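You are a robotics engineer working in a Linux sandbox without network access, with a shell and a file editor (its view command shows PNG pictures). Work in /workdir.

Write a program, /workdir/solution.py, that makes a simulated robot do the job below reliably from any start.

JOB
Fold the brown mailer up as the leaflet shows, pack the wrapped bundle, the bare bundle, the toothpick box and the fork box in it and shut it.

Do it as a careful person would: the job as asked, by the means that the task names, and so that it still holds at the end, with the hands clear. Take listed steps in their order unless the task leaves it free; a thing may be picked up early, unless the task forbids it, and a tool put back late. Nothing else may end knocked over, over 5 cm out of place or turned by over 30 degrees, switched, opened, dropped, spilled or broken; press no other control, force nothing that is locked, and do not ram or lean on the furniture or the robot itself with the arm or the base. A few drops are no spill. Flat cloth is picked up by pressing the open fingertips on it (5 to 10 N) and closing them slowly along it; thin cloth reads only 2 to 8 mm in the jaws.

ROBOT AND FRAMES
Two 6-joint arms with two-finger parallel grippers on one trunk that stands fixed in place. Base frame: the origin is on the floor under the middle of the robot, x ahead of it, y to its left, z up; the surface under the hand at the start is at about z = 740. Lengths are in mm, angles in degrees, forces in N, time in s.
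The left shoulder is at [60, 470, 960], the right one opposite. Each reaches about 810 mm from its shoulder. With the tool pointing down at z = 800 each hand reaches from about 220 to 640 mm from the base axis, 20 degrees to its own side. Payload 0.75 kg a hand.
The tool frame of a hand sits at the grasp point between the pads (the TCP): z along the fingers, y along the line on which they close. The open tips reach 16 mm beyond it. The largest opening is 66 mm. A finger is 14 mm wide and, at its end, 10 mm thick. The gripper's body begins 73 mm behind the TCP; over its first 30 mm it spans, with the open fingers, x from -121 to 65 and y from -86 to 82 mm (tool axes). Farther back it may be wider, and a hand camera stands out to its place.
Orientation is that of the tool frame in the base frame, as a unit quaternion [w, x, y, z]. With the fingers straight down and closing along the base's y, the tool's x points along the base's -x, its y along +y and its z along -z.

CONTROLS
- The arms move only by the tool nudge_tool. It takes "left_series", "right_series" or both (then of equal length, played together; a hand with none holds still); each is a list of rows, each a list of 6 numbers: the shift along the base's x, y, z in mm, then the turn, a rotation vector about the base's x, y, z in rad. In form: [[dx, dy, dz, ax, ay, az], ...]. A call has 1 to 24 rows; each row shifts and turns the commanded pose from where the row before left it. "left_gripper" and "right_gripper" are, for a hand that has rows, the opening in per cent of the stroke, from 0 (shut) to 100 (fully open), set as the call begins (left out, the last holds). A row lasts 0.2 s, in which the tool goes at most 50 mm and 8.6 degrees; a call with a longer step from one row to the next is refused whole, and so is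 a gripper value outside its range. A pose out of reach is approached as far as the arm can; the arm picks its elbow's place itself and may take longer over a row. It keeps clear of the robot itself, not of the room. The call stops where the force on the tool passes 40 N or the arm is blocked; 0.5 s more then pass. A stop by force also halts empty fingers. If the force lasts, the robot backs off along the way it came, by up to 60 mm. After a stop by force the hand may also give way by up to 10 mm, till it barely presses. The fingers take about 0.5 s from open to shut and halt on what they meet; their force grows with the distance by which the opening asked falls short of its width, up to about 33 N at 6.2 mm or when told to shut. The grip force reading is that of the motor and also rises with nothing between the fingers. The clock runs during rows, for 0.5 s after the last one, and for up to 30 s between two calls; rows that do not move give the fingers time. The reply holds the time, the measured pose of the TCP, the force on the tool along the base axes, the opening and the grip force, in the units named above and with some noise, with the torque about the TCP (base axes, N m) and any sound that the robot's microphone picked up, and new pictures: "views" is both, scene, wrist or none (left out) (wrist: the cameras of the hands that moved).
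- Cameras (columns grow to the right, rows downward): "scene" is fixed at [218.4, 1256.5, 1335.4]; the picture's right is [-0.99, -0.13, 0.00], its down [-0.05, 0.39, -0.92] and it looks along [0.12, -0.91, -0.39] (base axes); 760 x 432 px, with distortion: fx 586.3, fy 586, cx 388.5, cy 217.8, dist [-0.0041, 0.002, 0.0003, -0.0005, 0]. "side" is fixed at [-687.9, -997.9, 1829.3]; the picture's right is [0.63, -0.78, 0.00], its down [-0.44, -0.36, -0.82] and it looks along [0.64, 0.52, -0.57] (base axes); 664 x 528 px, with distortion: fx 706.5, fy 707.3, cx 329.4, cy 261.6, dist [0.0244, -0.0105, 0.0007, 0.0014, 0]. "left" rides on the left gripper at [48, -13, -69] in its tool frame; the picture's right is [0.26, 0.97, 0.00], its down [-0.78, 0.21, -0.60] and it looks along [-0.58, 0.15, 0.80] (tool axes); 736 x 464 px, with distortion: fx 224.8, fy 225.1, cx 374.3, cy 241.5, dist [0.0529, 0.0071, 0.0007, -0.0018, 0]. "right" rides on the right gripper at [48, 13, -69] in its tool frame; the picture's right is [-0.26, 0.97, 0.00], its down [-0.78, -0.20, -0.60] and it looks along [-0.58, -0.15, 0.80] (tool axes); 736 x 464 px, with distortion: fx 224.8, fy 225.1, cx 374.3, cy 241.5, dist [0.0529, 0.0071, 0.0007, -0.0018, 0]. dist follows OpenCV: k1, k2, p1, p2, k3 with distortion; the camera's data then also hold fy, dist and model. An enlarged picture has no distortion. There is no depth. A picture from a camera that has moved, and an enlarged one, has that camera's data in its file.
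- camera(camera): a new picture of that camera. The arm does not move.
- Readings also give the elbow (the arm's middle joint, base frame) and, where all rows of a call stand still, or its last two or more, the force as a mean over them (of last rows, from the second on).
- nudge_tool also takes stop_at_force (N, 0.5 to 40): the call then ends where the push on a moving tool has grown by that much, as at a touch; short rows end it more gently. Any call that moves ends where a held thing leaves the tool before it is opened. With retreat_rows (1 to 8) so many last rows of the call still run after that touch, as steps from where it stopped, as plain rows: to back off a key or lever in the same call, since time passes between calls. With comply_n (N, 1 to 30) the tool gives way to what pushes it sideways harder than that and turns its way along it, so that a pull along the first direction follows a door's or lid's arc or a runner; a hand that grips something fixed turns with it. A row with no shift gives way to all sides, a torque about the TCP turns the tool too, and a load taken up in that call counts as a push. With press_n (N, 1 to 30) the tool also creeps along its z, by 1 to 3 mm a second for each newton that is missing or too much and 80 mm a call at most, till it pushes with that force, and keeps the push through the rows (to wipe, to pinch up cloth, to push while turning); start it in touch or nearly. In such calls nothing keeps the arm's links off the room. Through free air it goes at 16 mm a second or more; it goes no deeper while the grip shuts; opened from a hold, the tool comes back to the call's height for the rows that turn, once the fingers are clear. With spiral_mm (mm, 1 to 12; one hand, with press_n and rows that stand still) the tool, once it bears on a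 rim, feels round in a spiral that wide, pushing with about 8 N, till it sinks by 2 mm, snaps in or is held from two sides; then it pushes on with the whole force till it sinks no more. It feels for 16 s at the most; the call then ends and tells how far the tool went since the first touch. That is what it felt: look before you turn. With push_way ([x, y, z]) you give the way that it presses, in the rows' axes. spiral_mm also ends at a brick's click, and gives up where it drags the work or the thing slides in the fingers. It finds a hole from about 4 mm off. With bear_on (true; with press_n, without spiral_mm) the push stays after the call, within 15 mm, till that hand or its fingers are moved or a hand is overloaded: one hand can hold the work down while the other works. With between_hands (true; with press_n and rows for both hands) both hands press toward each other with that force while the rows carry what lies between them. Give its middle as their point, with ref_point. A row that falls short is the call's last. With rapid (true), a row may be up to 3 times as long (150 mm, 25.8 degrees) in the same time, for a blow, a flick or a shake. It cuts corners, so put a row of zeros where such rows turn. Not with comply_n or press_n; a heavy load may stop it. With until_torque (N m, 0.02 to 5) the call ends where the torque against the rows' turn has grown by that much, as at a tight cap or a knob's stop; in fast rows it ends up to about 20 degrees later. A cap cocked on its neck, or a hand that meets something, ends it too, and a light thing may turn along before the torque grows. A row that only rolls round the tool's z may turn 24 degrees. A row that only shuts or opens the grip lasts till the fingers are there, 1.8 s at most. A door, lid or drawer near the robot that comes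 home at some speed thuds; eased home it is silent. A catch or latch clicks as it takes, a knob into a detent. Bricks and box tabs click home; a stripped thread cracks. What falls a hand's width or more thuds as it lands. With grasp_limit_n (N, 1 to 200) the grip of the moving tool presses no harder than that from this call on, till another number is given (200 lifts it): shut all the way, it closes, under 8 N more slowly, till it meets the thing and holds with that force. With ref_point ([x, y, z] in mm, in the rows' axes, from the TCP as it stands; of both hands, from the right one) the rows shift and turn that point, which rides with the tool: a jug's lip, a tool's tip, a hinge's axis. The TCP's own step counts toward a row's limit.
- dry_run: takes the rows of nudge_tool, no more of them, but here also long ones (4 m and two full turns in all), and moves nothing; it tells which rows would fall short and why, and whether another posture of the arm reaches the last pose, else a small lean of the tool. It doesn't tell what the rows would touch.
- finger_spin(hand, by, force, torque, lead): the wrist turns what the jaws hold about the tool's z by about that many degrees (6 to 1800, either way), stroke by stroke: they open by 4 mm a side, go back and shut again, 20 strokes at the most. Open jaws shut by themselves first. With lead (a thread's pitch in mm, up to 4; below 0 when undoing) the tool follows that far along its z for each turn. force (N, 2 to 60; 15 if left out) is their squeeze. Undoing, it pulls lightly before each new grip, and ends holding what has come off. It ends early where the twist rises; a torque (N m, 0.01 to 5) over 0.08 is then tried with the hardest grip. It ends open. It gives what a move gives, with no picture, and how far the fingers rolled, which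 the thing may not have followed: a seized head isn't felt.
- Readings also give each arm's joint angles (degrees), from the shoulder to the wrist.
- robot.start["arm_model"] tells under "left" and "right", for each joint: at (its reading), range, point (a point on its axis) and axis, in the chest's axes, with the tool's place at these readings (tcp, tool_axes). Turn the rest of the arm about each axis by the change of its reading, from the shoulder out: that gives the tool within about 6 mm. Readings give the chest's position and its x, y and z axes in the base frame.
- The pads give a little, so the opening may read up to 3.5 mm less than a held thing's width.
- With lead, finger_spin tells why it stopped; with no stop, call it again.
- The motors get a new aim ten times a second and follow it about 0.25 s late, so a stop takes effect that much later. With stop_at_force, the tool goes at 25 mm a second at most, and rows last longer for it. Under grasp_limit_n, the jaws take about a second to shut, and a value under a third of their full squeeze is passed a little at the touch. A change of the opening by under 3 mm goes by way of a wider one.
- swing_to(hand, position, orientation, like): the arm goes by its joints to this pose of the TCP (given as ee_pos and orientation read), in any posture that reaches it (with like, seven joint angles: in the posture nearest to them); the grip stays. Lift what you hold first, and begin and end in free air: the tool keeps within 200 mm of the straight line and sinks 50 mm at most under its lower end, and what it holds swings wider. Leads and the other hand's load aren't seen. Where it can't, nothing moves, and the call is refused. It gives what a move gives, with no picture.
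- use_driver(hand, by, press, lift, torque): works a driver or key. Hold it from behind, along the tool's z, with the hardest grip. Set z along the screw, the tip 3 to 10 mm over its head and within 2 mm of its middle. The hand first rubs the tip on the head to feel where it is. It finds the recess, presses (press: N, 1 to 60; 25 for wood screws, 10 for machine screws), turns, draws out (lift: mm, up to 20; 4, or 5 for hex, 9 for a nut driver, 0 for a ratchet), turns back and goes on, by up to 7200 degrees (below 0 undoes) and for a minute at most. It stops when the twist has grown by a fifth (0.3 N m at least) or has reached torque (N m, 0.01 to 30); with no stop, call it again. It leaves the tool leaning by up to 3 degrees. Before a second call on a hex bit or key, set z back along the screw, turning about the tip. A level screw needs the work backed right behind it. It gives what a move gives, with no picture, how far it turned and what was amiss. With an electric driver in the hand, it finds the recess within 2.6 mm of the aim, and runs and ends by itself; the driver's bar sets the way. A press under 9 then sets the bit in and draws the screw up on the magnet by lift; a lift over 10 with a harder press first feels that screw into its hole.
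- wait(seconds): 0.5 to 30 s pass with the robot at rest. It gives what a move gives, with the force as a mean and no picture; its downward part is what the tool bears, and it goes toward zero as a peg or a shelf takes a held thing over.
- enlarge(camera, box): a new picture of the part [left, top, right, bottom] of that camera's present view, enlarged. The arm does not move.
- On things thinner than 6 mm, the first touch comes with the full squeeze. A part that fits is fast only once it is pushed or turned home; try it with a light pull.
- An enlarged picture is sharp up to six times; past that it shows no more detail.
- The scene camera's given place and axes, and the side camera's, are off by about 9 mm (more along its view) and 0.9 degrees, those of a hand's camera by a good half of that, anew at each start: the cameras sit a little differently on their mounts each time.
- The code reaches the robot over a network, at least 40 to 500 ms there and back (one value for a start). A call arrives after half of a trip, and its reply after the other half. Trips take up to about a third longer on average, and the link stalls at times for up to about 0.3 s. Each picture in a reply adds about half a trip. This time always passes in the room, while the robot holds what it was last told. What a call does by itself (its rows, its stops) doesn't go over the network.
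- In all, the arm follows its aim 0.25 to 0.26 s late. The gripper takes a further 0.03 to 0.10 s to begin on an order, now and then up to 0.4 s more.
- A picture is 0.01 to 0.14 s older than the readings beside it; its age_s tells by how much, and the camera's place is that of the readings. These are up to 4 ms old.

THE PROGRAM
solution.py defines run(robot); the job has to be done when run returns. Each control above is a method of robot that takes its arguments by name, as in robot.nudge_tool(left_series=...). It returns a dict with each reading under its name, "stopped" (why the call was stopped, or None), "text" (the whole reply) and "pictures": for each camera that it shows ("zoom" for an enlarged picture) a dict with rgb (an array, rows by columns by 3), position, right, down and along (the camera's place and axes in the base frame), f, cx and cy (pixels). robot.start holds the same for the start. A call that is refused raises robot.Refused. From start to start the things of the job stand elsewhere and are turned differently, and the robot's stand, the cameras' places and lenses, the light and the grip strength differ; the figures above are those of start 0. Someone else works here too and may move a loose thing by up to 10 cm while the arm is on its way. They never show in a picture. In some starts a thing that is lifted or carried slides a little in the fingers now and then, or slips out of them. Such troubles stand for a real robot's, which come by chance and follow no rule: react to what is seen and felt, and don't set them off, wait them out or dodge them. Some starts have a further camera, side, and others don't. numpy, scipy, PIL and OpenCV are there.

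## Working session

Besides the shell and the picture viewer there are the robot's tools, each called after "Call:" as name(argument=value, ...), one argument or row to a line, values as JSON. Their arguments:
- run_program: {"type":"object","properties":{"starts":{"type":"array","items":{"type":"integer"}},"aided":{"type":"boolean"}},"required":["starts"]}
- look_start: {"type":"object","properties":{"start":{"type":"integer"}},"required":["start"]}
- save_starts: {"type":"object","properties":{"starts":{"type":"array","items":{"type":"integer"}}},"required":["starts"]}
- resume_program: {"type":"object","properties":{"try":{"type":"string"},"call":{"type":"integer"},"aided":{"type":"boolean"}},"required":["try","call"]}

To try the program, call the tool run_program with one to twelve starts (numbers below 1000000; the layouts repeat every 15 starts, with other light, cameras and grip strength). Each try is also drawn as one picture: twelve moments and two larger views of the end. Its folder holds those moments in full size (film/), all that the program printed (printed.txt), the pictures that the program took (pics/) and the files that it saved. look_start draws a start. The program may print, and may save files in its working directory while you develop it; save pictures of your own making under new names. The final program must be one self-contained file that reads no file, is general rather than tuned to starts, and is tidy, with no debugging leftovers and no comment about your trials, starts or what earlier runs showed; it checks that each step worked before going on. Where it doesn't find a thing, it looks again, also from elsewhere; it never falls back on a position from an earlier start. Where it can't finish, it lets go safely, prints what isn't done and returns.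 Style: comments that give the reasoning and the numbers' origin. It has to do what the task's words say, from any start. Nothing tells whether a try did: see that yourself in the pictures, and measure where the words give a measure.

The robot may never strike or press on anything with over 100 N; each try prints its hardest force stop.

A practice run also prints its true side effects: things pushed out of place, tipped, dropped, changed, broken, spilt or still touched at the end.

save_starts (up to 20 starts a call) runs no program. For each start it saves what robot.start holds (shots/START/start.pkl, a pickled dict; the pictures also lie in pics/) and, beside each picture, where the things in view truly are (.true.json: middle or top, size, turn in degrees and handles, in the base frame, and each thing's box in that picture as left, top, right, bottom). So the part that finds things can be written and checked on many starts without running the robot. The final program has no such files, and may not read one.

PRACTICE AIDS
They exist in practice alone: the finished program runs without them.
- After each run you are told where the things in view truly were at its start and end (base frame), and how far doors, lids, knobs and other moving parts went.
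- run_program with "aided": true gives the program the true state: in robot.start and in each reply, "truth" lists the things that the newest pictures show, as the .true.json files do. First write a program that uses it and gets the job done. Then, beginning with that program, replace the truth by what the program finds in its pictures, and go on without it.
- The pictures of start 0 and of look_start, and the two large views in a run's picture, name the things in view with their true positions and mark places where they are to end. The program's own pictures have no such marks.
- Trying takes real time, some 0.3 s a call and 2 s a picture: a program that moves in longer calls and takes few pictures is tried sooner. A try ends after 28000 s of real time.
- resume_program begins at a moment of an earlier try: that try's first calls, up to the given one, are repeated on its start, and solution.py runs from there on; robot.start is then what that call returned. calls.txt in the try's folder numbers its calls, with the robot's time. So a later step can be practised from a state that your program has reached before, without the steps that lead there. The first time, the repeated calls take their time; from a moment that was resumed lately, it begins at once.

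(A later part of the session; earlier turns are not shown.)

```bash
cd /workdir; cat src/k_pack.py src/l_lid.py src/m_main.py
```

```text
# ---------------------------------------------------------------------------
# Packing
# ---------------------------------------------------------------------------
# For each thing: where its middle ends (X, Y), the level it lies on, and how far the hand leans back to keep
# its rail off the upright lid. The bundles lie side by side and the boxes across them, clear of tuck and wings.
PLACES = ((33, 0, CARD, 30), (-2, 0, CARD, 13), (15, 58, CARD + 20, 22), (15, -45, CARD + 20, 22))
# A carried thing's middle (X, Z): 45 mm over the walls, as it may slide and tilt in the jaws.
CARRY_X, CARRY_Z = -15.0, 105.0


class Packer(Sides):
    def seek(self, thing):
        """Looks down on the table, first on the thing's own side and then from other places."""
        for x, y in ((390, 370), (310, 300), (470, 440), (330, 520)):
            for hand in (thing.hand, other(thing.hand)):
                self.move({hand: hand_pose((x, SIDE[hand] * y, TABLE + 235), -EZ, -EX)}, speed=170, grip={hand: OPEN}, free=[hand])
                T, quality = find_thing(thing, self.hand_view(hand), TABLE)
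                LOG("seek", thing.name, hand, quality, THING_ERR(self, thing, T))
                if quality > 0.4:
                    return T
        raise Trouble(f"the {thing.name} is nowhere to be seen")

    def grasp(self, thing, T):
        """The hand across the thing's middle, its camera toward the robot. Far out it leans back to reach."""
        way = T[:3, 0] * np.sign(T[0, 0])
        lean = np.radians(np.interp(T[0, 3], (400, 600), (0, 18)))
        return hand_pose(T[:3, 3] - (7 - PAD_X * np.sin(lean)) * EZ, np.tan(lean) * way - EZ, -way), way

    def pick(self, hand, thing, T):
        """Comes down on the thing in two steps, with a look at each. Returns its pose in the tool frame."""
        step = 0
        for _ in range(6):
            G, way = self.grasp(thing, T)
            back, up = ((min(60, T[0, 3] - 290), 105), (0, 38))[step]
            self.move({hand: pose(p=up * EZ - back * way) @ G}, grip={hand: thing.size[1] + 22}, free=[hand], pause=1)
            seen, quality = find_thing(thing, self.hand_view(hand), TABLE, T)
            LOG(" look", step, quality, THING_ERR(self, thing, seen))
            if quality < 0.45:
                return None
            moved, T = np.linalg.norm(seen[:3, 3] - T[:3, 3]), seen
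            step = step + 1 if moved < (30, 8)[step] else 0
            if step == 2:
                break
        else:
            return None
        G = self.grasp(thing, T)[0]
        self.move({hand: [pose(p=22 * EZ) @ G, G, (G, -5 * EZ), (G, -1.5 * EZ)]}, speed=50)
        self.set_grip(hand, 0)
        held = inv(self.arms[hand].pose) @ T
        LOG(" gripped", held[:3, 3], self.arms[hand].opening, THING_ERR(self, thing, T))
        if not self.holds(hand, thing):
            self.set_grip(hand, thing.size[1] + 22)
            return None
        return held

    def in_jaws(self, hand, thing, held):
        """The thing's pose in the tool frame, measured anew: it may have slid."""
        view, tool = self.hand_view(hand), self.arms[hand].pose
        match = Match(thing, [view], [tool @ held], 18)
        T = match.refine(tool @ held, IN_JAWS)
        LOG(" in jaws", match.quality(T, False), (inv(tool) @ T)[:3, 3], np.degrees(untwist(inv(tool @ held) @ T)[4]), THING_ERR(self, thing, T))
        return inv(tool) @ T if match.quality(T, False) > 0.55 else held

    def carrying(self, hand, held, x, y, z, lean):
        """The hand's pose that puts the thing along the mailer's Y with its middle there, camera outward."""
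        level = pose(self.at(hand, (0, 0, 0), (np.tan(np.radians(lean)), 0, -1), EY)[:3, :3], apply(self.frame, (x, y, z)))
        return level @ pose(np.diag(np.sign(np.diag(held)[:3]))) @ inv(held)

    def route(self, hand, thing, held):
        """From where the hand grips the thing to above the table beside the mailer. The thing goes low, where a slip
        does no harm, and turns only once its ends sweep 35 mm clear of the lid's wing."""
        G, side = self.arms[hand].goal, SIDE[hand] * max(275, WING_END + 35 + thing.size[0] / 2)
        outward = SIDE[hand] * max(0, abs(side) - abs(apply(inv(self.frame), tip_of(G))[1]))
        return [G, self.shifted(G, 0, 0, 45), self.shifted(G, 0, outward, 45),
                *(self.carrying(hand, held, CARRY_X - 10, side, z, 12) for z in (60, CARRY_Z))]

    def put(self, hand, thing, held, place, route):
        x, y, level, lean = place
        s, c = np.sin(np.radians(lean)), np.cos(np.radians(lean))
        width, height = thing.size[1:] / 2
        self.move({hand: route[1]}, speed=60)
        self.move({hand: route[2:] + [self.carrying(hand, held, CARRY_X, y, z, 12) for z in (CARRY_Z, 85)]}, speed=130, free=[hand])
        held = self.in_jaws(hand, thing, held)
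        # The thing comes down on its near edge and tips flat from there when the jaws open.
        depth = max(width * s + height * c + 2, (width + PAD_Y + 3) * s + (TIP[2] - held[2, 3]) * c + 1)
        low = (x - width + width * c - height * s, y, level + depth)
        self.move({hand: [self.carrying(hand, held, CARRY_X, y, 80, 12),
                          self.carrying(hand, held, low[0] - 6, y, low[2] + 8, lean - 3), self.carrying(hand, held, *low, lean)]}, speed=60)
        self.let_go(hand, thing)

    def let_go(self, hand, thing):
        self.set_grip(hand, thing.size[1] + 6)
        self.move({hand: self.back_off(hand, 25)}, speed=40)

    def holds(self, hand, thing):
        return abs(self.arms[hand].opening - thing.size[1] + 1.5) < 3.5

    def put_back(self, hand, thing, held, route):
        """Lays a thing down where it was taken, by the way it came."""
        y = apply(inv(self.frame), tip_of(self.arms[hand].pose))[1]
        self.move({hand: [self.carrying(hand, held, CARRY_X, y, CARRY_Z, 12), *route[:0:-1], self.shifted(route[0], 0, 0, 3)]}, speed=80)
        self.let_go(hand, thing)

    def lies_inside(self, hand, thing, place):
        """Looks into the mailer, then at the mailer itself, and tells whether the thing lies in it."""
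        x, y, level, _ = place
        self.move({hand: self.at(hand, (-30, 45 + SIDE[hand] * y, 115), (0.2, 0, -1), EY)}, grip={hand: thing.size[1] + 6})
        view = self.hand_view(hand)
        T, quality = max((find_thing(thing, view, TABLE + level, self.frame @ pose(rot(EZ, yaw), (x, y, level + thing.size[2] / 2)))
                          for yaw in (90, -90)), key=lambda found: found[1])
        self.inspect()
        LOG(" placed", quality, None if T is None else (inv(self.frame) @ T)[:3, 3], THING_ERR(self, thing, T))
        return quality > 0.4 and (np.abs(thing.corners(inv(self.frame) @ T)[:, :2]) < (HALF_DEPTH + 5, HALF_LENGTH)).all()

    def pack(self, thing, place):
        for attempt in range(5):
            LOG("STEP", thing.name, "t=%.0f" % self.reply["time_s"])
            self.park(*HANDS)
            T = self.seek(thing)
            hand = "left" if T[1, 3] > self.frame[1, 3] else "right"
            route = None
            try:
                held = self.pick(hand, thing, T)
                if held is None:
                    self.move({hand: pose(p=60 * EZ) @ self.arms[hand].goal})
                    continue
                route = self.route(hand, thing, held)
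                self.put(hand, thing, held, place, route)
            except Trouble as halt:
                LOG("HALT", halt, apply(inv(self.frame), tip_of(self.arms[hand].pose)), THING_ERR(self, thing, None))
                SAVE(self, "packhalt")
                if route and self.holds(hand, thing):
                    self.put_back(hand, thing, held, route)
                self.withdraw()
                self.inspect()
                self.travel({hand: self.at(hand, (-30, 200, 130), (0.2, 0, -1), EY)})
            if self.lies_inside(hand, thing, place):
                return
        raise Trouble(f"the {thing.name} is not packed")


FORK = 42.0
LID = TUCK_X - LID_X
HINGE = np.array([HALF_DEPTH, -98, WALL + CARD / 2])      # the lid's crease, across from the backstop


def arm_of(angle):
    """A direction in the mailer's cross-section, counted from its X over the top."""
    return np.array([np.cos(np.radians(angle)), 0, np.sin(np.radians(angle))])


class Lid(Packer):
    def __init__(self, robot):
        super().__init__(robot)
        self.wing_aims = dict.fromkeys(HANDS, 135.0)
        self.wing_least = 85.0

    def overhang(self):
        """The X of the tuck's edge, which a hand over the mailer has to keep in front of."""
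        return apply(panel_poses(np.eye(4), self.angles)["tuck"], (TUCK_END, 0, 0))[0]

    def hold_front(self, hand):
        """Holds the floor down in the strip along the front wall that the packed things leave free. Returns the way out."""
        T = self.at(hand, (-35, 0, CARD), (np.interp(self.overhang(), (0, 50), (0.08, -0.06)), -0.2, -1), EX)
        way_out = [T, self.shifted(T, 0, 0, 68), self.shifted(T, min(0, self.overhang() - 50), 0, 85)]
        self.travel({hand: way_out[2]})
        self.move({hand: way_out[1]})
        self.hold_down(hand, T, 22.0)
        return way_out

    def wing_finger(self, hand, angle, gap=0.0):
        """The shut fingers' end against a wing's outer face, and the push that turns the wing."""
        load = np.interp(angle, (0, 15, 45, 90, 135), (0, 0.6, 0.5, 0.2, -0.6))
        angles = {**self.angles, f"{hand} wing": angle, "lid": self.angles["lid"] + 8 * load,
                  "back": self.angles["back"] + 6 * max(load, 0)}
        wing = panel_poses(self.frame, angles)[f"{hand} wing"]
        R = self.at(hand, (0, 0, 0), (np.interp(angle, (0, 135), (-0.35, 0.4)), -1, -0.3), EZ)[:3, :3]
        stout = np.abs(wing[:3, 2] @ R[:, :2]) @ (PAD_X, PAD_Y)
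        place = apply(wing, (176, SIDE[hand] * (WING_Y + 36), -CARD / 2 - stout - gap))
        return pose(R, place - R @ TIP), wing[:3, 2] * np.interp(angle, (0, 15, 90, 135, 150), (0, 4, 3, 4, 6))

    def fold_wing(self, hand, angle):
        rest = self.angles[f"{hand} wing"]
        self.park(hand)
        way_out = self.hold_front(other(hand))
        first = self.wing_finger(hand, rest, 14)[0]
        self.move({hand: [pose(p=(0, 0, 40)) @ first @ pose(p=(0, 0, -60)), first]}, grip={hand: 0}, free=[hand])
        self.move({hand: [self.wing_finger(hand, a) for a in steps(rest, angle, 10)]}, speed=40)
        self.wait(15)
        LOG(hand, "wing", angle, ANG(self.reply))
        self.move({hand: [self.wing_finger(hand, a)[0] for a in steps(angle, 68, 13)]}, speed=50)
        self.move({hand: self.back_off(hand, 60)}, speed=90)
        self.park(hand)
        self.move({other(hand): way_out}, speed=90)
        self.park(other(hand))

    def fold_wings(self):
        for _ in range(4):
            for hand in ("right", "left"):
                name = f"{hand} wing"
                if self.angles[name] >= self.wing_least:
                    continue
                LOG("STEP", name, "t=%.0f" % self.reply["time_s"])
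                try:
                    self.fold_wing(hand, self.wing_aims[hand])
                except Halt:
                    self.withdraw()
                self.inspect({name: 87.0, "back": 88.0})
                self.park("right")
                self.travel({"left": self.at("left", (min(10, self.overhang() - 50), 0, 175), (0.36, -0.15, -1), EX)}, OPEN)
                self.look(["left"], {name: self.angles[name]})
                self.move({"left": self.shifted(self.arms["left"].goal, -60, 0, 0)})
                if self.angles[name] > 55:
                    self.wing_aims[hand] = min(self.wing_aims[hand] + (self.wing_least + 4 - self.angles[name]) / 0.6, 160)
                SAVE(self, name.replace(" ", "_"))
        if min(self.angles[f"{hand} wing"] for hand in HANDS) < 80:
            raise Trouble("could not fold the lid's wings")

    def backstop(self, gap=0.0, up=0.0):
        """The right fingers' end on the table behind the back wall, the hand leaning away from the lid and its wing."""
        return self.at("right", (68 + gap, 103, 6.5 + up), (-0.5, -0.65, -1), (-0.42, -1, 0))

    def set_backstop(self):
        self.travel({"right": self.shifted(self.backstop(20, 15), 0, -70, 30)})
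        self.move({"right": self.backstop(14, 15)}, free=["right"])
        self.move({"right": [self.backstop(0, 3), (self.backstop(), -15 * EZ)]}, speed=25)

    def tuck_grip(self, lid, tuck, back=0.0):
        angles = {"lid": lid, "tuck": tuck, "back": max(self.angles["back"], np.interp(lid, (0, 15), (80, 90)))}
        return self.on("left", "tuck", angles, (TUCK_X + 28, 102 + back, 0), -EY, EX)

    def break_lid(self):
        lid, tuck = self.angles["lid"], self.angles["tuck"]
        self.travel({"left": self.tuck_grip(lid, tuck, 45)}, 44)
        self.move({"left": self.tuck_grip(lid, tuck)}, speed=60)
        self.pinch("left")
        self.move({"left": [(self.tuck_grip(lid + s * (16 - lid), tuck + s * (96 - tuck)), -10 * EZ) for s in steps(0, 1, 0.1)]}, speed=50)
        LOG("tuck bent", ANG(self.reply))
        self.wait(10)
        self.move({"left": [(self.tuck_grip(c, np.interp(c, (16, 25, 54), (96, 82, 62))), -np.interp(c, (16, 40), (10, 5)) * EZ)
                            for c in steps(16, 54, 6)]}, speed=30)
        LOG("lid bent", ANG(self.reply))
        self.wait(12)
        self.move({"left": [self.tuck_grip(54 - 22 * s, 62 - 8 * s) for s in steps(0, 1, 0.2)]}, speed=50)
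        self.set_grip("left", 22)
        self.move({"left": self.tuck_grip(32, 54, 50)}, speed=60)
        self.move({"left": self.at("left", (-50, 240, 190))})

    def fork(self, place, lean, tip):
        """The left hand with its jaws along X and its wrist toward the robot; `tip` is a point between the fingers'
        ends, in mm from their middle toward the lid."""
        return self.at("left", place, (np.tan(np.radians(lean)), -0.15, -1), EY, TIP + tip * EY)

    def on_tuck(self, lid, tuck, lean, shift=0.0):
        """The near finger's end on the tuck's outer face."""
        proud = CARD / 2 + PAD_Y * max(0, np.sin(np.radians(180 + lean - tuck)))
        return self.fork(HINGE + shift * EX + LID * arm_of(lid) + 26 * arm_of(tuck) - proud * arm_of(tuck + 90), lean, -FORK / 2)

    def on_lid(self, lid, reach, lean):
        """The far finger's end on the lid, that far from the tuck's crease."""
        return self.fork(HINGE + (LID - reach) * arm_of(lid) + CARD / 2 * arm_of(lid - 90), lean, FORK / 2)

    def close_lid(self):
        stop, arm = self.arms["right"].goal, self.arms["left"]
        lid = self.angles["back"] + self.angles["lid"]
        tuck, last = lid + self.angles["tuck"], np.clip(lid + 5, 142, 149)
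        strain = np.zeros(3)

        def steer(T, push):
            """Goes to T, and aims the next move beyond its goal by most of what this one fell short."""
            axes = self.frame[:3, :3]
            self.lean_on({"left": (self.shifted(T, *strain), axes @ push), "right": (stop, axes @ (-0.8 * max(0, push[0]), 0, -15))}, speed=25)
            miss = (tip_of(T) - tip_of(arm.pose)) @ axes
            strain[:] = np.clip(strain + 0.7 * miss * (1, 0, 1), -18, 18)
            LOG(" miss", miss, "strain", strain[::2], ANG(self.reply))
        first = self.on_tuck(lid, tuck, 20, WALL * np.cos(np.radians(self.angles["back"])))
        self.move({"left": [self.at("left", (-50, 230, 220), across=EY), pose(p=35 * EZ) @ first]}, speed=170, grip={"left": FORK}, free=["left"])
        self.move({"left": pose(p=4 * EZ) @ first}, speed=40)
        for s in steps(0, 1, 0.125):
            angle = tuck + s * (last + 102 - tuck)
            steer(self.on_tuck(lid + s ** 0.6 * (last - lid), angle, 20 - 10 * s, 3 * s), (2 + 4 * s) * arm_of(angle + 90))
        self.look([], {"lid": last - self.angles["back"], "tuck": 100.0})
        for deeper in (0, 4, 8):
            for angle in (last + 1, last + 2, *steps(last + 2, 162, 3.5)):
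                steer(self.on_tuck(angle, angle + 113, max(angle - 142.5, 4), deeper), 6 * arm_of(angle + 203) + np.interp(angle, (142, 150), (2, 5)) * arm_of(angle + 90))
            LOG("crossed")
            if strain[2] > -15:
                break
        else:
            return
        for s in steps(0, 1, 0.25):
            steer(self.on_lid(162 + 10 * s, 42 - 14 * s, 19.5 * (1 - s)), 4 * (1 - s) * EX + 6 * arm_of(252 + 10 * s))
        self.press_lid(apply(inv(self.frame) @ arm.pose, TIP + FORK / 2 * EY), FORK / 2, 60)

    def press_lid(self, place, tip, opening):
        for z, force in ((place[2] - 2, 6), (60, 7), (58, 16)):
            self.lean_on({"left": (self.fork((place[0], place[1], z), 0, tip), -force * EZ)}, speed=20, grip={"left": opening})
        LOG("err", (tip_of(self.arms["left"].pose) - tip_of(self.arms["left"].goal)) @ self.frame[:3, :3], ANG(self.reply))
        self.wait(30)

    def leave_lid(self):
        """Straight up, so that a lid that springs open again cannot catch on the fingers."""
        T = self.arms["left"].goal
        self.lean_on({"left": T}, speed=30)
        self.lean_on({"left": [self.shifted(T, 0, 0, 20), self.shifted(T, -10, 0, 175 - (tip_of(T)[2] - TABLE))]}, speed=40)

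    def shut(self):
        self.park("left")
        if self.angles["back"] + self.angles["lid"] > 154 and self.angles["lid"] + self.angles["tuck"] > 160:
            self.travel({"left": self.fork((-20, -20, 125), 0, 0), "right": self.parked("right")})
            self.press_lid((-20, -20, 100), 0, 0)
            return self.leave_lid()
        if self.angles["lid"] < 25:
            if self.angles["tuck"] > 25:
                # The last try bent the tuck but not the lid, as a wing that catches on the side wall does.
                self.wing_least += 4
                self.wing_aims = {hand: min(aim + 5, 160) for hand, aim in self.wing_aims.items()}
            self.line_up(on_table(361, 35, 4))
            self.fold_wings()
        elif not self.lies_at(on_table(361, 35, 4), 20, 6):
            self.line_up(on_table(361, 35, 4))
        self.set_backstop()
        stop = self.arms["right"].goal
        if self.angles["lid"] < 25 or self.angles["tuck"] < 47:
            self.break_lid()
            if not self.look(["left"], {"lid": 32.0, "tuck": 54.0}, tolerance=0.15) or self.angles["lid"] < 20:
                raise Halt("the lid has not stayed bent")
            SAVE(self, "broken")
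        try:
            self.close_lid()
        finally:
            self.leave_lid()
        self.move({"right": [stop, self.shifted(stop, 8, -40, 25)]}, speed=30)
        self.move({"left": self.at("left", (-50, 230, 170), across=EY), "right": self.shifted(stop, 8, -130, 90)})


class Job(Lid):
    def prepare(self):
        self.find()
        BIAS(self)
        self.line_up(self.berth())

    def stand(self, *names):
        return lambda: min(self.angles[name] for name in names) > UPRIGHT

    def fold(self):
        self.until("fold the front and back walls", self.stand("front", "back"), self.fold_long_walls,
                   {"front": 77.0, "back": 77.0, "rock": 0.0},
                   [dict(front=f, back=b, rock=r) for f, b, r in ((1, 32, 32), (66, 30, 30), (1, 1, 0), (77, 45, 0))])
        for hand in HANDS:
            ears = f"{hand} front ear", f"{hand} back ear"
            self.until(f"fold the {hand} ears", self.stand(*ears), lambda: self.fold_ears(hand), dict.fromkeys(ears, 80.0))
        for hand in ("right", "left"):
            locked = {f"{hand} outer": 89.5, f"{hand} top": 84.0, f"{hand} inner": 95.0, "front": 83.5, "back": 83.5, f"{hand} front ear": 89.5, f"{hand} back ear": 89.5}
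            self.until(f"lock the {hand} side", lambda: self.angles[f"{hand} outer"] > 84, lambda: self.fold_side(hand), locked)

    def fill(self):
        for thing, place in zip(THINGS, PLACES):
            self.pack(thing, place)
        SAVE(self, "packed")

    def close(self):
        self.until("shut the lid", lambda: self.angles["back"] + self.angles["lid"] > 174, self.shut,
                   {"lid": 91.0, "tuck": 88.0}, [{"lid": 70.0, "tuck": 100.0}, {"lid": 48.0, "tuck": 60.0}, {"lid": 10.0, "tuck": 48.0}], 5)
```

```bash
cd /workdir; cat src/x_geom.py src/y_debug.py; cat tmp/fake.py tmp/dry.py
```

```text
from scipy.spatial import cKDTree, ConvexHull
def _box(x,y,z): return np.array([(a,b,c) for a in x for b in y for c in z],float)
def _surf(V,d=3.5):
    H=ConvexHull(V); out=[]
    for t in V[H.simplices]:
        n=int(max(np.linalg.norm(t[0]-t[1]),np.linalg.norm(t[0]-t[2]),np.linalg.norm(t[1]-t[2]))/d)+1
        a,b=np.meshgrid(np.arange(n+1),np.arange(n+1)); k=a+b<=n
        out.append(t[0]+a[k,None]/n*(t[1]-t[0])+b[k,None]/n*(t[2]-t[0]))
    P=np.concatenate(out); return P[np.unique(np.round(P/(d*.7)).astype(int),axis=0,return_index=True)[1]]
PAD=_box((-7,7),(0,9.5),(16,-13)); FING0=_box((-7.8,7.8),(1.5,15.4),(-13,-20.5))
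FING=_box((-17.8,14),(1.5,23.3),(-20.5,-44)); FING2=_box((-25.7,25.7),(4,25.3),(-44,-73))
def _cyl(r,z0,z1): return np.array([(r*np.cos(a),r*np.sin(a),z) for a in np.arange(8)*np.pi/4 for z in (z0,z1)])
def _fixed(s): return {'rail':_box((-21,21),(-82,82),(-73,-99)),'plate':_box((-34,34),(-35,35),(-95,-99)),'cube':_box((39,65),(-s*13-13,-s*13+13),(-67,-93)),'motor':_box((-39,14),(-23,23),(-88,-133)),
   'd405':np.array([(x,y,z) for x,z in ((-118,-114),(-103,-90),(-62,-113),(-76,-138),(-38,-133),(-38,-115)) for y in (-23,23)],float),'wrist':_cyl(40,-133,-225)}
_S={'pad':_surf(PAD,2),'fing':np.concatenate([_surf(FING),_surf(FING0)]),'fing2':_surf(FING2)}; _F={h:{k:(V,_surf(V,4.5)) for k,V in _fixed(SIDE[h]).items()} for h in HANDS}
_FORE=_cyl(36,0,300); _FORES=_surf(_FORE,9)
_DT={n:cv2.distanceTransform((PANEL_MAP!=k).astype(np.uint8),cv2.DIST_L2,5)/MAP_SCALE for k,n in enumerate(NAMES)}
def card_gap(P,poses,names=NAMES):
    best=(1e9,None)
    for n in names:
        L=apply(inv(poses[n]),P); c=(L[:,:2]-MAP_ORIGIN)*MAP_SCALE; cc=np.clip(c,0,np.array(PANEL_MAP.shape[::-1])-1); i=np.round(cc).astype(int)
        d=np.hypot(_DT[n][i[:,1],i[:,0]]+np.linalg.norm(c-cc,axis=1)/MAP_SCALE,np.maximum(np.abs(L[:,2])-1.5,0)).min()
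        if d<best[0]: best=(d,n)
    return best

def cloud(hand,chain,q,g):
    T,ax,pt=chain.frames(q); out={}
    for s,n in ((1,'+'),(-1,'-')):
        for k in ('pad','fing','fing2'): out[k+n]=apply(T,(_S[k][::3]+[0,g/2,0])*[1,s,1])
    for k,(V,S) in _F[hand].items(): out[k]=apply(T,S[::3])
    out['fore']=apply(hand_pose(pt[2],pt[3]-pt[2],ax[1],np.zeros(3)),_FORES[::2])
    return out
CHECK=[1]
def PLAN(rig,plan,speed,grip):
    if not CHECK[0] or getattr(rig,'frame',None) is None: return
    poses=panel_poses(tilted(rig.frame,rig.angles.get("rock",0)),{**rig.angles,**TRUE}); worst={}; n=len(plan['left'])
    moving=[h for h in HANDS if np.abs(plan[h][-1][0]-rig.arms[h].aim-rig.arms[h].offset).max()>0.5]
    if not moving: return
    for i in range(n):
        C={h:cloud(h,rig.arms[h].chain,plan[h][i][0],(grip or {}).get(h,rig.arms[h].opening)) for h in HANDS}
        for h in moving:
            for k,P in C[h].items():
                found=[]
                if k[:3] not in ("pad","fin") or (speed>=100 and i>=2): found.append((*card_gap(P,poses),6))
                if k[:3] not in ('pad','fin'): found.append((P[:,2].min()-TABLE,'table',25))
                found.append((np.maximum(P[:,0]-160,P[:,2]-838).min(),'stand',8))
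                found.append((np.maximum(np.maximum(640-P[:,0],P[:,1]+80),P[:,2]-980).min(),'leaflet',10))
                for d,name,lim in found:
                    key='%s %s/%s'%(h[0].upper(),k.strip('+-'),name)
                    if d<lim and d<worst.get(key,(99,))[0]: worst[key]=(d,i)
        if i%2==0:
            d=cKDTree(np.concatenate(list(C['left'].values()))[::2]).query(np.concatenate(list(C['right'].values()))[::2],distance_upper_bound=40)[0].min()
            if d<25 and d<worst.get('hands',(99,))[0]: worst['hands']=(d,i)
    if worst:
        import sys
        f=sys._getframe(2); LOG('  NEAR %s:%s:%d'%((f.f_back or f).f_code.co_name,f.f_code.co_name,f.f_lineno),'#%d'%(rig.robot.n+1),'; '.join('%s %.0f@%d/%d'%(k,d,i,n) for k,(d,i) in worst.items()))


import pickle
_LOG = []
_T0 = time.time()
def LOG(*a):
    _LOG.append(' '.join(np.array2string(np.asarray(x), precision=1, suppress_small=True, max_line_width=300, formatter={'float_kind': lambda v: '%.1f' % v, 'int_kind': str}) if isinstance(x, np.ndarray) else ('%.2f' % x if isinstance(x, (float, np.floating)) else str(x)) for x in a))
    open('log.txt', 'w').write('\n'.join(_LOG) + '\n')
_CALLS = [0]
QUIET = [0]; JERR = [0]
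DATA = []
def TRACE(rig, paths):
    if QUIET[0] and not rig.reply['stopped'] and 'out of reach' not in rig.reply['text']: return
    r = rig.reply
    o = ['  #%d t=%.1f' % (rig.robot.n, r['time_s'])]
    for h in paths:
        a = rig.arms[h]
        F = getattr(rig, 'frame', np.eye(4))
        o += [h[0].upper(), apply(inv(F), tip_of(a.pose)), 'err', (tip_of(a.pose) - tip_of(a.goal)) @ F[:3, :3], 'F', np.round(a.force).astype(int)] + (['op', '%.1f' % a.opening] if a.opening > 0.3 else [])
    if JERR[0]: o += [np.round(10 * (rig.arms[h].joints - rig.arms[h].aim)).astype(int) for h in paths]
    if r['stopped']: o += ['STOPPED', r['stopped'][:230]]
    extra = [l for l in r['text'].split('\n') if not l.startswith(('time_s', 'left', 'right', 'chest')) and l.strip()]
    if 'truth' in r: o += [ANG(r)]
    LOG(*o, *[e[:150] for e in extra if 'picture' not in e and 'camera' not in e and not e.startswith('stop')], *[l[:200] for l in r['text'].split('\n') if 'out of reach' in l])
SEEN={}
def ANG(r):
    o=[]
    for k,v in TRUE.items():
        if abs(v-SEEN.get(k,0))>0.7: o.append('%s=%.0f'%(k.replace('left ','L').replace('right ','R').replace(' ','_'),v)); SEEN[k]=v
    m=' '.join('%d,%d,%d/%d/%d' % (*t['centre'], (t['yaw']+180)%180-90, t['tilt']) for t in r.get('truth', []) if t['name'] == 'brown mailer')
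    if m!=SEEN.get('m'): o.append('| '+m); SEEN['m']=m
    return ' '.join(o)
class Counting:
    def __init__(self, robot, n=0):
        self._r, self.n, self.start, self.Refused = robot, n, robot.start, robot.Refused
        self.last = robot.start; NOTE(robot.start)
    def __getattr__(self, name):
        f = getattr(self._r, name)
        def g(**k):
            self.n += 1
            r = f(**k); NOTE(r); self.last = r
            for l in r['text'].split('\n'):
                if any(w in l for w in ('click', 'thud', 'sound', 'crack', 'heard')): LOG('  SOUND #%d' % self.n, l[:160])
            return r
        return g
def SAVE(job, name):
    r, rep = job.robot, job.reply
    job.robot = None; job.reply = {k: v for k, v in rep.items() if k != 'pictures'}
    d = dict(job.__dict__); d['scene_start'] = d['scene_start'].__dict__ and {k: getattr(job.scene_start, k) for k in ('rgb', 'K', 'given')}; d['arms'] = {h: dict(a.__dict__, chain=a.chain.__dict__) for h, a in job.arms.items()}
    pickle.dump((r.n, d), open('ck_%03d.pkl' % r.n, 'wb'))
    job.robot, job.reply = r, rep
    LOG('CK', r.n, 'real %.0f' % (time.time() - _T0))
def LOAD(cls, robot, path):
    n, d = pickle.load(open(path, 'rb'))
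    job = cls.__new__(cls); job.__dict__.update(d); job.robot = Counting(robot, n); job.arms = {}
    for h, a in d['arms'].items():
        arm = Arm.__new__(Arm); arm.push = NO_PUSH; arm.out_of_step = False; arm.__dict__.update(a); arm.chain = Chain.__new__(Chain); arm.chain.__dict__.update(a['chain']); job.arms[h] = arm
    v = d['scene_start']; T = v['given']; job.scene_start = View(dict(rgb=v['rgb'], f=v['K'][0, 0], fy=v['K'][1, 1], cx=v['K'][0, 2], cy=v['K'][1, 2], right=T[:3, 0], down=T[:3, 1], along=T[:3, 2], position=T[:3, 3]))
    JOB.append(job); TRUE.update(job.angles); NOTE(robot.start)
    return job
_SN = [0]
def SNAP(job, tag, centre=(0, 0, 40), width=420, cam='scene'):
    c = apply(inv(job.scene), apply(job.frame, centre)); uv = c[:2] / c[2] * job.scene_start.K[0, 0] + job.scene_start.K[:2, 2]; w = width / c[2] * job.scene_start.K[0, 0]
    x0 = np.clip(uv[0] - w / 2, 0, 760 - w); y0 = np.clip(uv[1] - w * 0.284, 0, 432 - w * .568)
    r = job.robot.enlarge(camera='scene', box=[int(x0), int(y0), int(x0 + w), int(y0 + w * 0.568)])
    im = np.ascontiguousarray(r['pictures']['zoom']['rgb'][..., ::-1]).copy(); _SN[0] += 1
    cv2.putText(im, '%d %s' % (_SN[0], tag), (5, 24), 0, 0.8, (0, 0, 255), 2); cv2.imwrite('snap_%02d.jpg' % _SN[0], im)
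    LOG('SNAP', _SN[0], tag, ANG(r), *[x for h,a in job.arms.items() for x in (h[0].upper(), (tip_of(a.pose)-tip_of(a.goal))@job.frame[:3,:3], 'op%.1f'%a.opening)])
    return r


def run(robot):
    try: go(robot)
    except Trouble as e:
        LOG('TROUBLE',e)
        if JOB: SNAP(JOB[0],'trouble',(0,0,60),560)
JOB=[]
TRUE={}
def short(n): return n[13:].replace('wall top','top').replace(' wall','').replace('lid wing','wing').replace('tuck flap','tuck')
LAST={}
def THING_ERR(j,thing,T):
    t=LAST.get(thing.name)
    if t is None: return ''
    if T is None: return 'true %s yaw %d tilt %d'%(np.round(apply(inv(j.frame),t['centre'])).astype(int),t['yaw'],t['tilt'])
    return 'off %s %.0f t%d'%(np.round((T[:3,3]-t['centre'])@j.frame[:3,:3]).astype(int),(yaw_of(T)-t['yaw']-(90 if t['size'][1]>t['size'][0] else 0)+90)%180-90,t['tilt'])
def NOTE(r):
    for t in r.get('truth',[]):
        if t['name'] in [k.name for k in THINGS]+['brown mailer']:
            o=LAST.get(t['name']); c=np.array(t['centre']); LAST[t['name']]=t
            if o and np.linalg.norm(c-o['centre'])>12 and c[2]<752 and o['centre'][2]<752 and t['name']!='brown mailer': LOG('  MOVED',t['name'],'t=%.0f'%r.get('time_s',0),np.array(o['centre']),o['yaw'],'->',c,t['yaw'],t['tilt'],'hands',*[tip_of(a.pose) for j in JOB for a in j.arms.values()])
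    for t in r.get('truth',[]):
        if 'now' in t and t['name'].startswith('brown mailer '): TRUE[short(t['name'])]=t['now']
def true_pose(r):
    T={t['name']:t for t in r['truth']}; m=T['brown mailer']
    A=[(0,0)]; B=[m['centre'][:2]]
    for n,p in {'left outer wall':(0,137.2),'right outer wall':(0,-137.2),'front wall':(-55.5,0),'back wall':(55.5,0)}.items():
        if 'brown mailer '+n in T: A.append(p); B.append(T['brown mailer '+n]['pivot'][:2])
    A=np.array(A,float);B=np.array(B,float); a=A-A.mean(0); b=B-B.mean(0); y0=np.radians((m['yaw']+180)%180-90); w=8000
    yaw=np.arctan2((a[:,0]*b[:,1]-a[:,1]*b[:,0]).sum()+w*np.sin(y0),(a*b).sum()+w*np.cos(y0)); R=rot(EZ,np.degrees(yaw))
    return pose(R,np.append(B.mean(0)-R[:2,:2]@A.mean(0),740))
def PEEK(j,frame=True):
    r=j.robot.last; j.angles.update({k:v for k,v in TRUE.items() if k in HINGES})
    if frame:
        F=getattr(j,'bias',np.eye(4))@true_pose(r); d=inv(j.frame)@F; j.frame=F
        LOG('PEEK moved',d[:2,3],'%.1f'%yaw_of(d),ANG(r))
    else: LOG('PEEK',ANG(r))
def SHOT(j,views,states,loose):
    d=dict(states=states,loose=loose,true=dict(TRUE),truth=j.robot.last.get('truth'),bias=getattr(j,'bias',np.eye(4)),
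           views=[dict(png=cv2.imencode('.png',v.rgb)[1],K=v.K,pose=v.pose,tint=v.tint) for v in views])
    pickle.dump(d,open('shot_%03d.pkl'%j.robot.n,'wb'))
def BIAS(j):
    if 'truth' in j.robot.start: j.bias=j.frame@inv(true_pose(j.robot.start)); LOG('bias',(j.frame-true_pose(j.robot.start))[:2,3],yaw_of(j.bias))
    SAVE(j,'survey')
def brief(k): return k.replace('left ','L').replace('right ','R').replace(' ','_')
def LOOKED(j,state,misfit,expected):
    r=j.robot.last; f,a=state; o=['LOOK #%d %.3f'%(j.robot.n,misfit),f[:2,3],'%.1f'%yaw_of(f)]
    if any(t['name']=='brown mailer' for t in r.get('truth',[])) and a['rock']<4:
        e=inv(j.bias@true_pose(r))@f; o+=['err',e[:2,3],'%.1f'%yaw_of(e)]
    LOG(*o,*['%s=%.0f/%.0f'%(brief(k),v,TRUE.get(k,-99)) for k,v in a.items() if k in expected or abs(v-TRUE.get(k,v))>4],'|',ANG(r))
# dry run of steps with an ideal robot: prints the clearance warnings
exec(open('/workdir/tmp/geom.py').read())
def LOG(*a): print(*[np.round(x,1) if isinstance(x,(np.ndarray,float)) else x for x in a])
def SNAP(*a,**k): pass
def TRACE(*a): pass
def SAVE(*a): pass
class Fake:
    n=0; t=0
    def __init__(s,j): s.j=j; s.g={h:a.opening for h,a in j.arms.items()}
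    def reply(s):
        r={'stopped':None,'text':'','time_s':s.t,'truth':[]}
        for h,a in s.j.arms.items():
            T=a.chain.forward(a.aim); x,y,z,w=Rotation.from_matrix(T[:3,:3]).as_quat()
            r.update({h+'_orientation':[w,x,y,z],h+'_ee_pos':T[:3,3],h+'_joint angles':np.insert(a.aim,2,0),h+'_opening':s.g[h],h+'_ft_force':[0,0,0]})
        return r
    def nudge_tool(s,**k):
        s.n+=1; s.t+=0.8+0.2*len(k['left_series'])
        for h in HANDS:
            R=np.array(k[h+'_series']); assert np.linalg.norm(R[:,:3],axis=1).max()<50 and np.degrees(np.linalg.norm(R[:,3:],axis=1).max())<8.6, ('row too long',h,np.round(R,2))
            if h+'_gripper' in k: s.g[h]=k[h+'_gripper']*.66
        return s.reply()
    def wait(s,seconds): s.t+=seconds; return s.reply()
def fake(cls,path,frame=None):
    class R: start={}; Refused=Exception
    j=LOAD(cls,R,path); j.robot=Fake(j)
    if frame is not None:
        for a in j.arms.values(): a.aim=a.chain.inverse(frame@inv(j.frame)@a.goal)-a.offset; a.joints=a.aim.copy(); a.sent=a.command(a.aim)
        j.frame=frame
    return j
# whole job with an ideal robot: clearance warnings for a start frame
exec(open('/workdir/tmp/fake.py').read())
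def THING_ERR(*a): return ''
def ANG(*a): return ''
def BIAS(*a): pass
_LOG0=LOG
def LOG(*a):
    if str(a[0]).strip().startswith(('NEAR','STEP','HALT')): _LOG0(*a)
def look(s,hands,expected=None,mishaps=(),tolerance=0):
    s.angles.update(expected or {})
    if 'left outer' in (expected or {}): s.angles.update(front=84,back=84)
    return True
Job.look=look; Job.hand_view=lambda s,h:None; Job.in_jaws=lambda s,h,t,held:held
Job.shows=lambda *a:True
Job.pinch=lambda s,h:s.set_grip(h,2)
lay=int(sys.argv[1]); st=pickle.load(open('/workdir/shots/%d/start.pkl'%lay,'rb'))
tr={t['name']:t for f in glob.glob('/workdir/shots/%d/pics/*.true.json'%lay) for t in (lambda d:d if isinstance(d,list) else d['things'])(json.load(open(f)))}
def place_of(th):
    t=tr[th.name]; return pose(rot(EZ,t['yaw']+(90 if t['size'][1]>t['size'][0] else 0)),t['centre'])
def find_thing(thing,view,level,guess=None): return (guess if guess is not None else place_of(thing)),0.9
class R: start=st
j=Job(R); j.robot=Fake(j); m=tr['brown mailer']; j.frame=on_table(*m['centre'][:2],(m['yaw']+180)%180-90)
og=Job.set_grip
def sg(s,h,mm):
    og(s,h,mm)
    if mm==0 and s.__dict__.get('w'): s.robot.g[h]=s.arms[h].opening=s.w-1.5
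Job.set_grip=sg
op=Job.pick
def pk(s,h,th,T): s.w=th.size[1]; r=op(s,h,th,T); s.w=0; return r
Job.pick=pk
ow=Job.wait
def wt(s,t): ow(s,t); s.clicks=2 if sys._getframe(1).f_code.co_name=='shut_side' and sys._getframe(1).f_locals['lean']<-15 else 0
Job.wait=wt
CHECK[0]=0; j.move({h:j.at(h,*LOOKOUTS[0]) for h in HANDS}); CHECK[0]=1
y=j.frame[1,3]; j.line_up(on_table(383,y+np.clip(30-y,-10,10),0)); j.fold(); j.fill(); j.close(); print('JAM'); j.angles.update({'lid':10,'tuck':48,'left wing':82,'right wing':82}); j.shut(); print('calls',j.robot.n,'time',j.robot.t)
```

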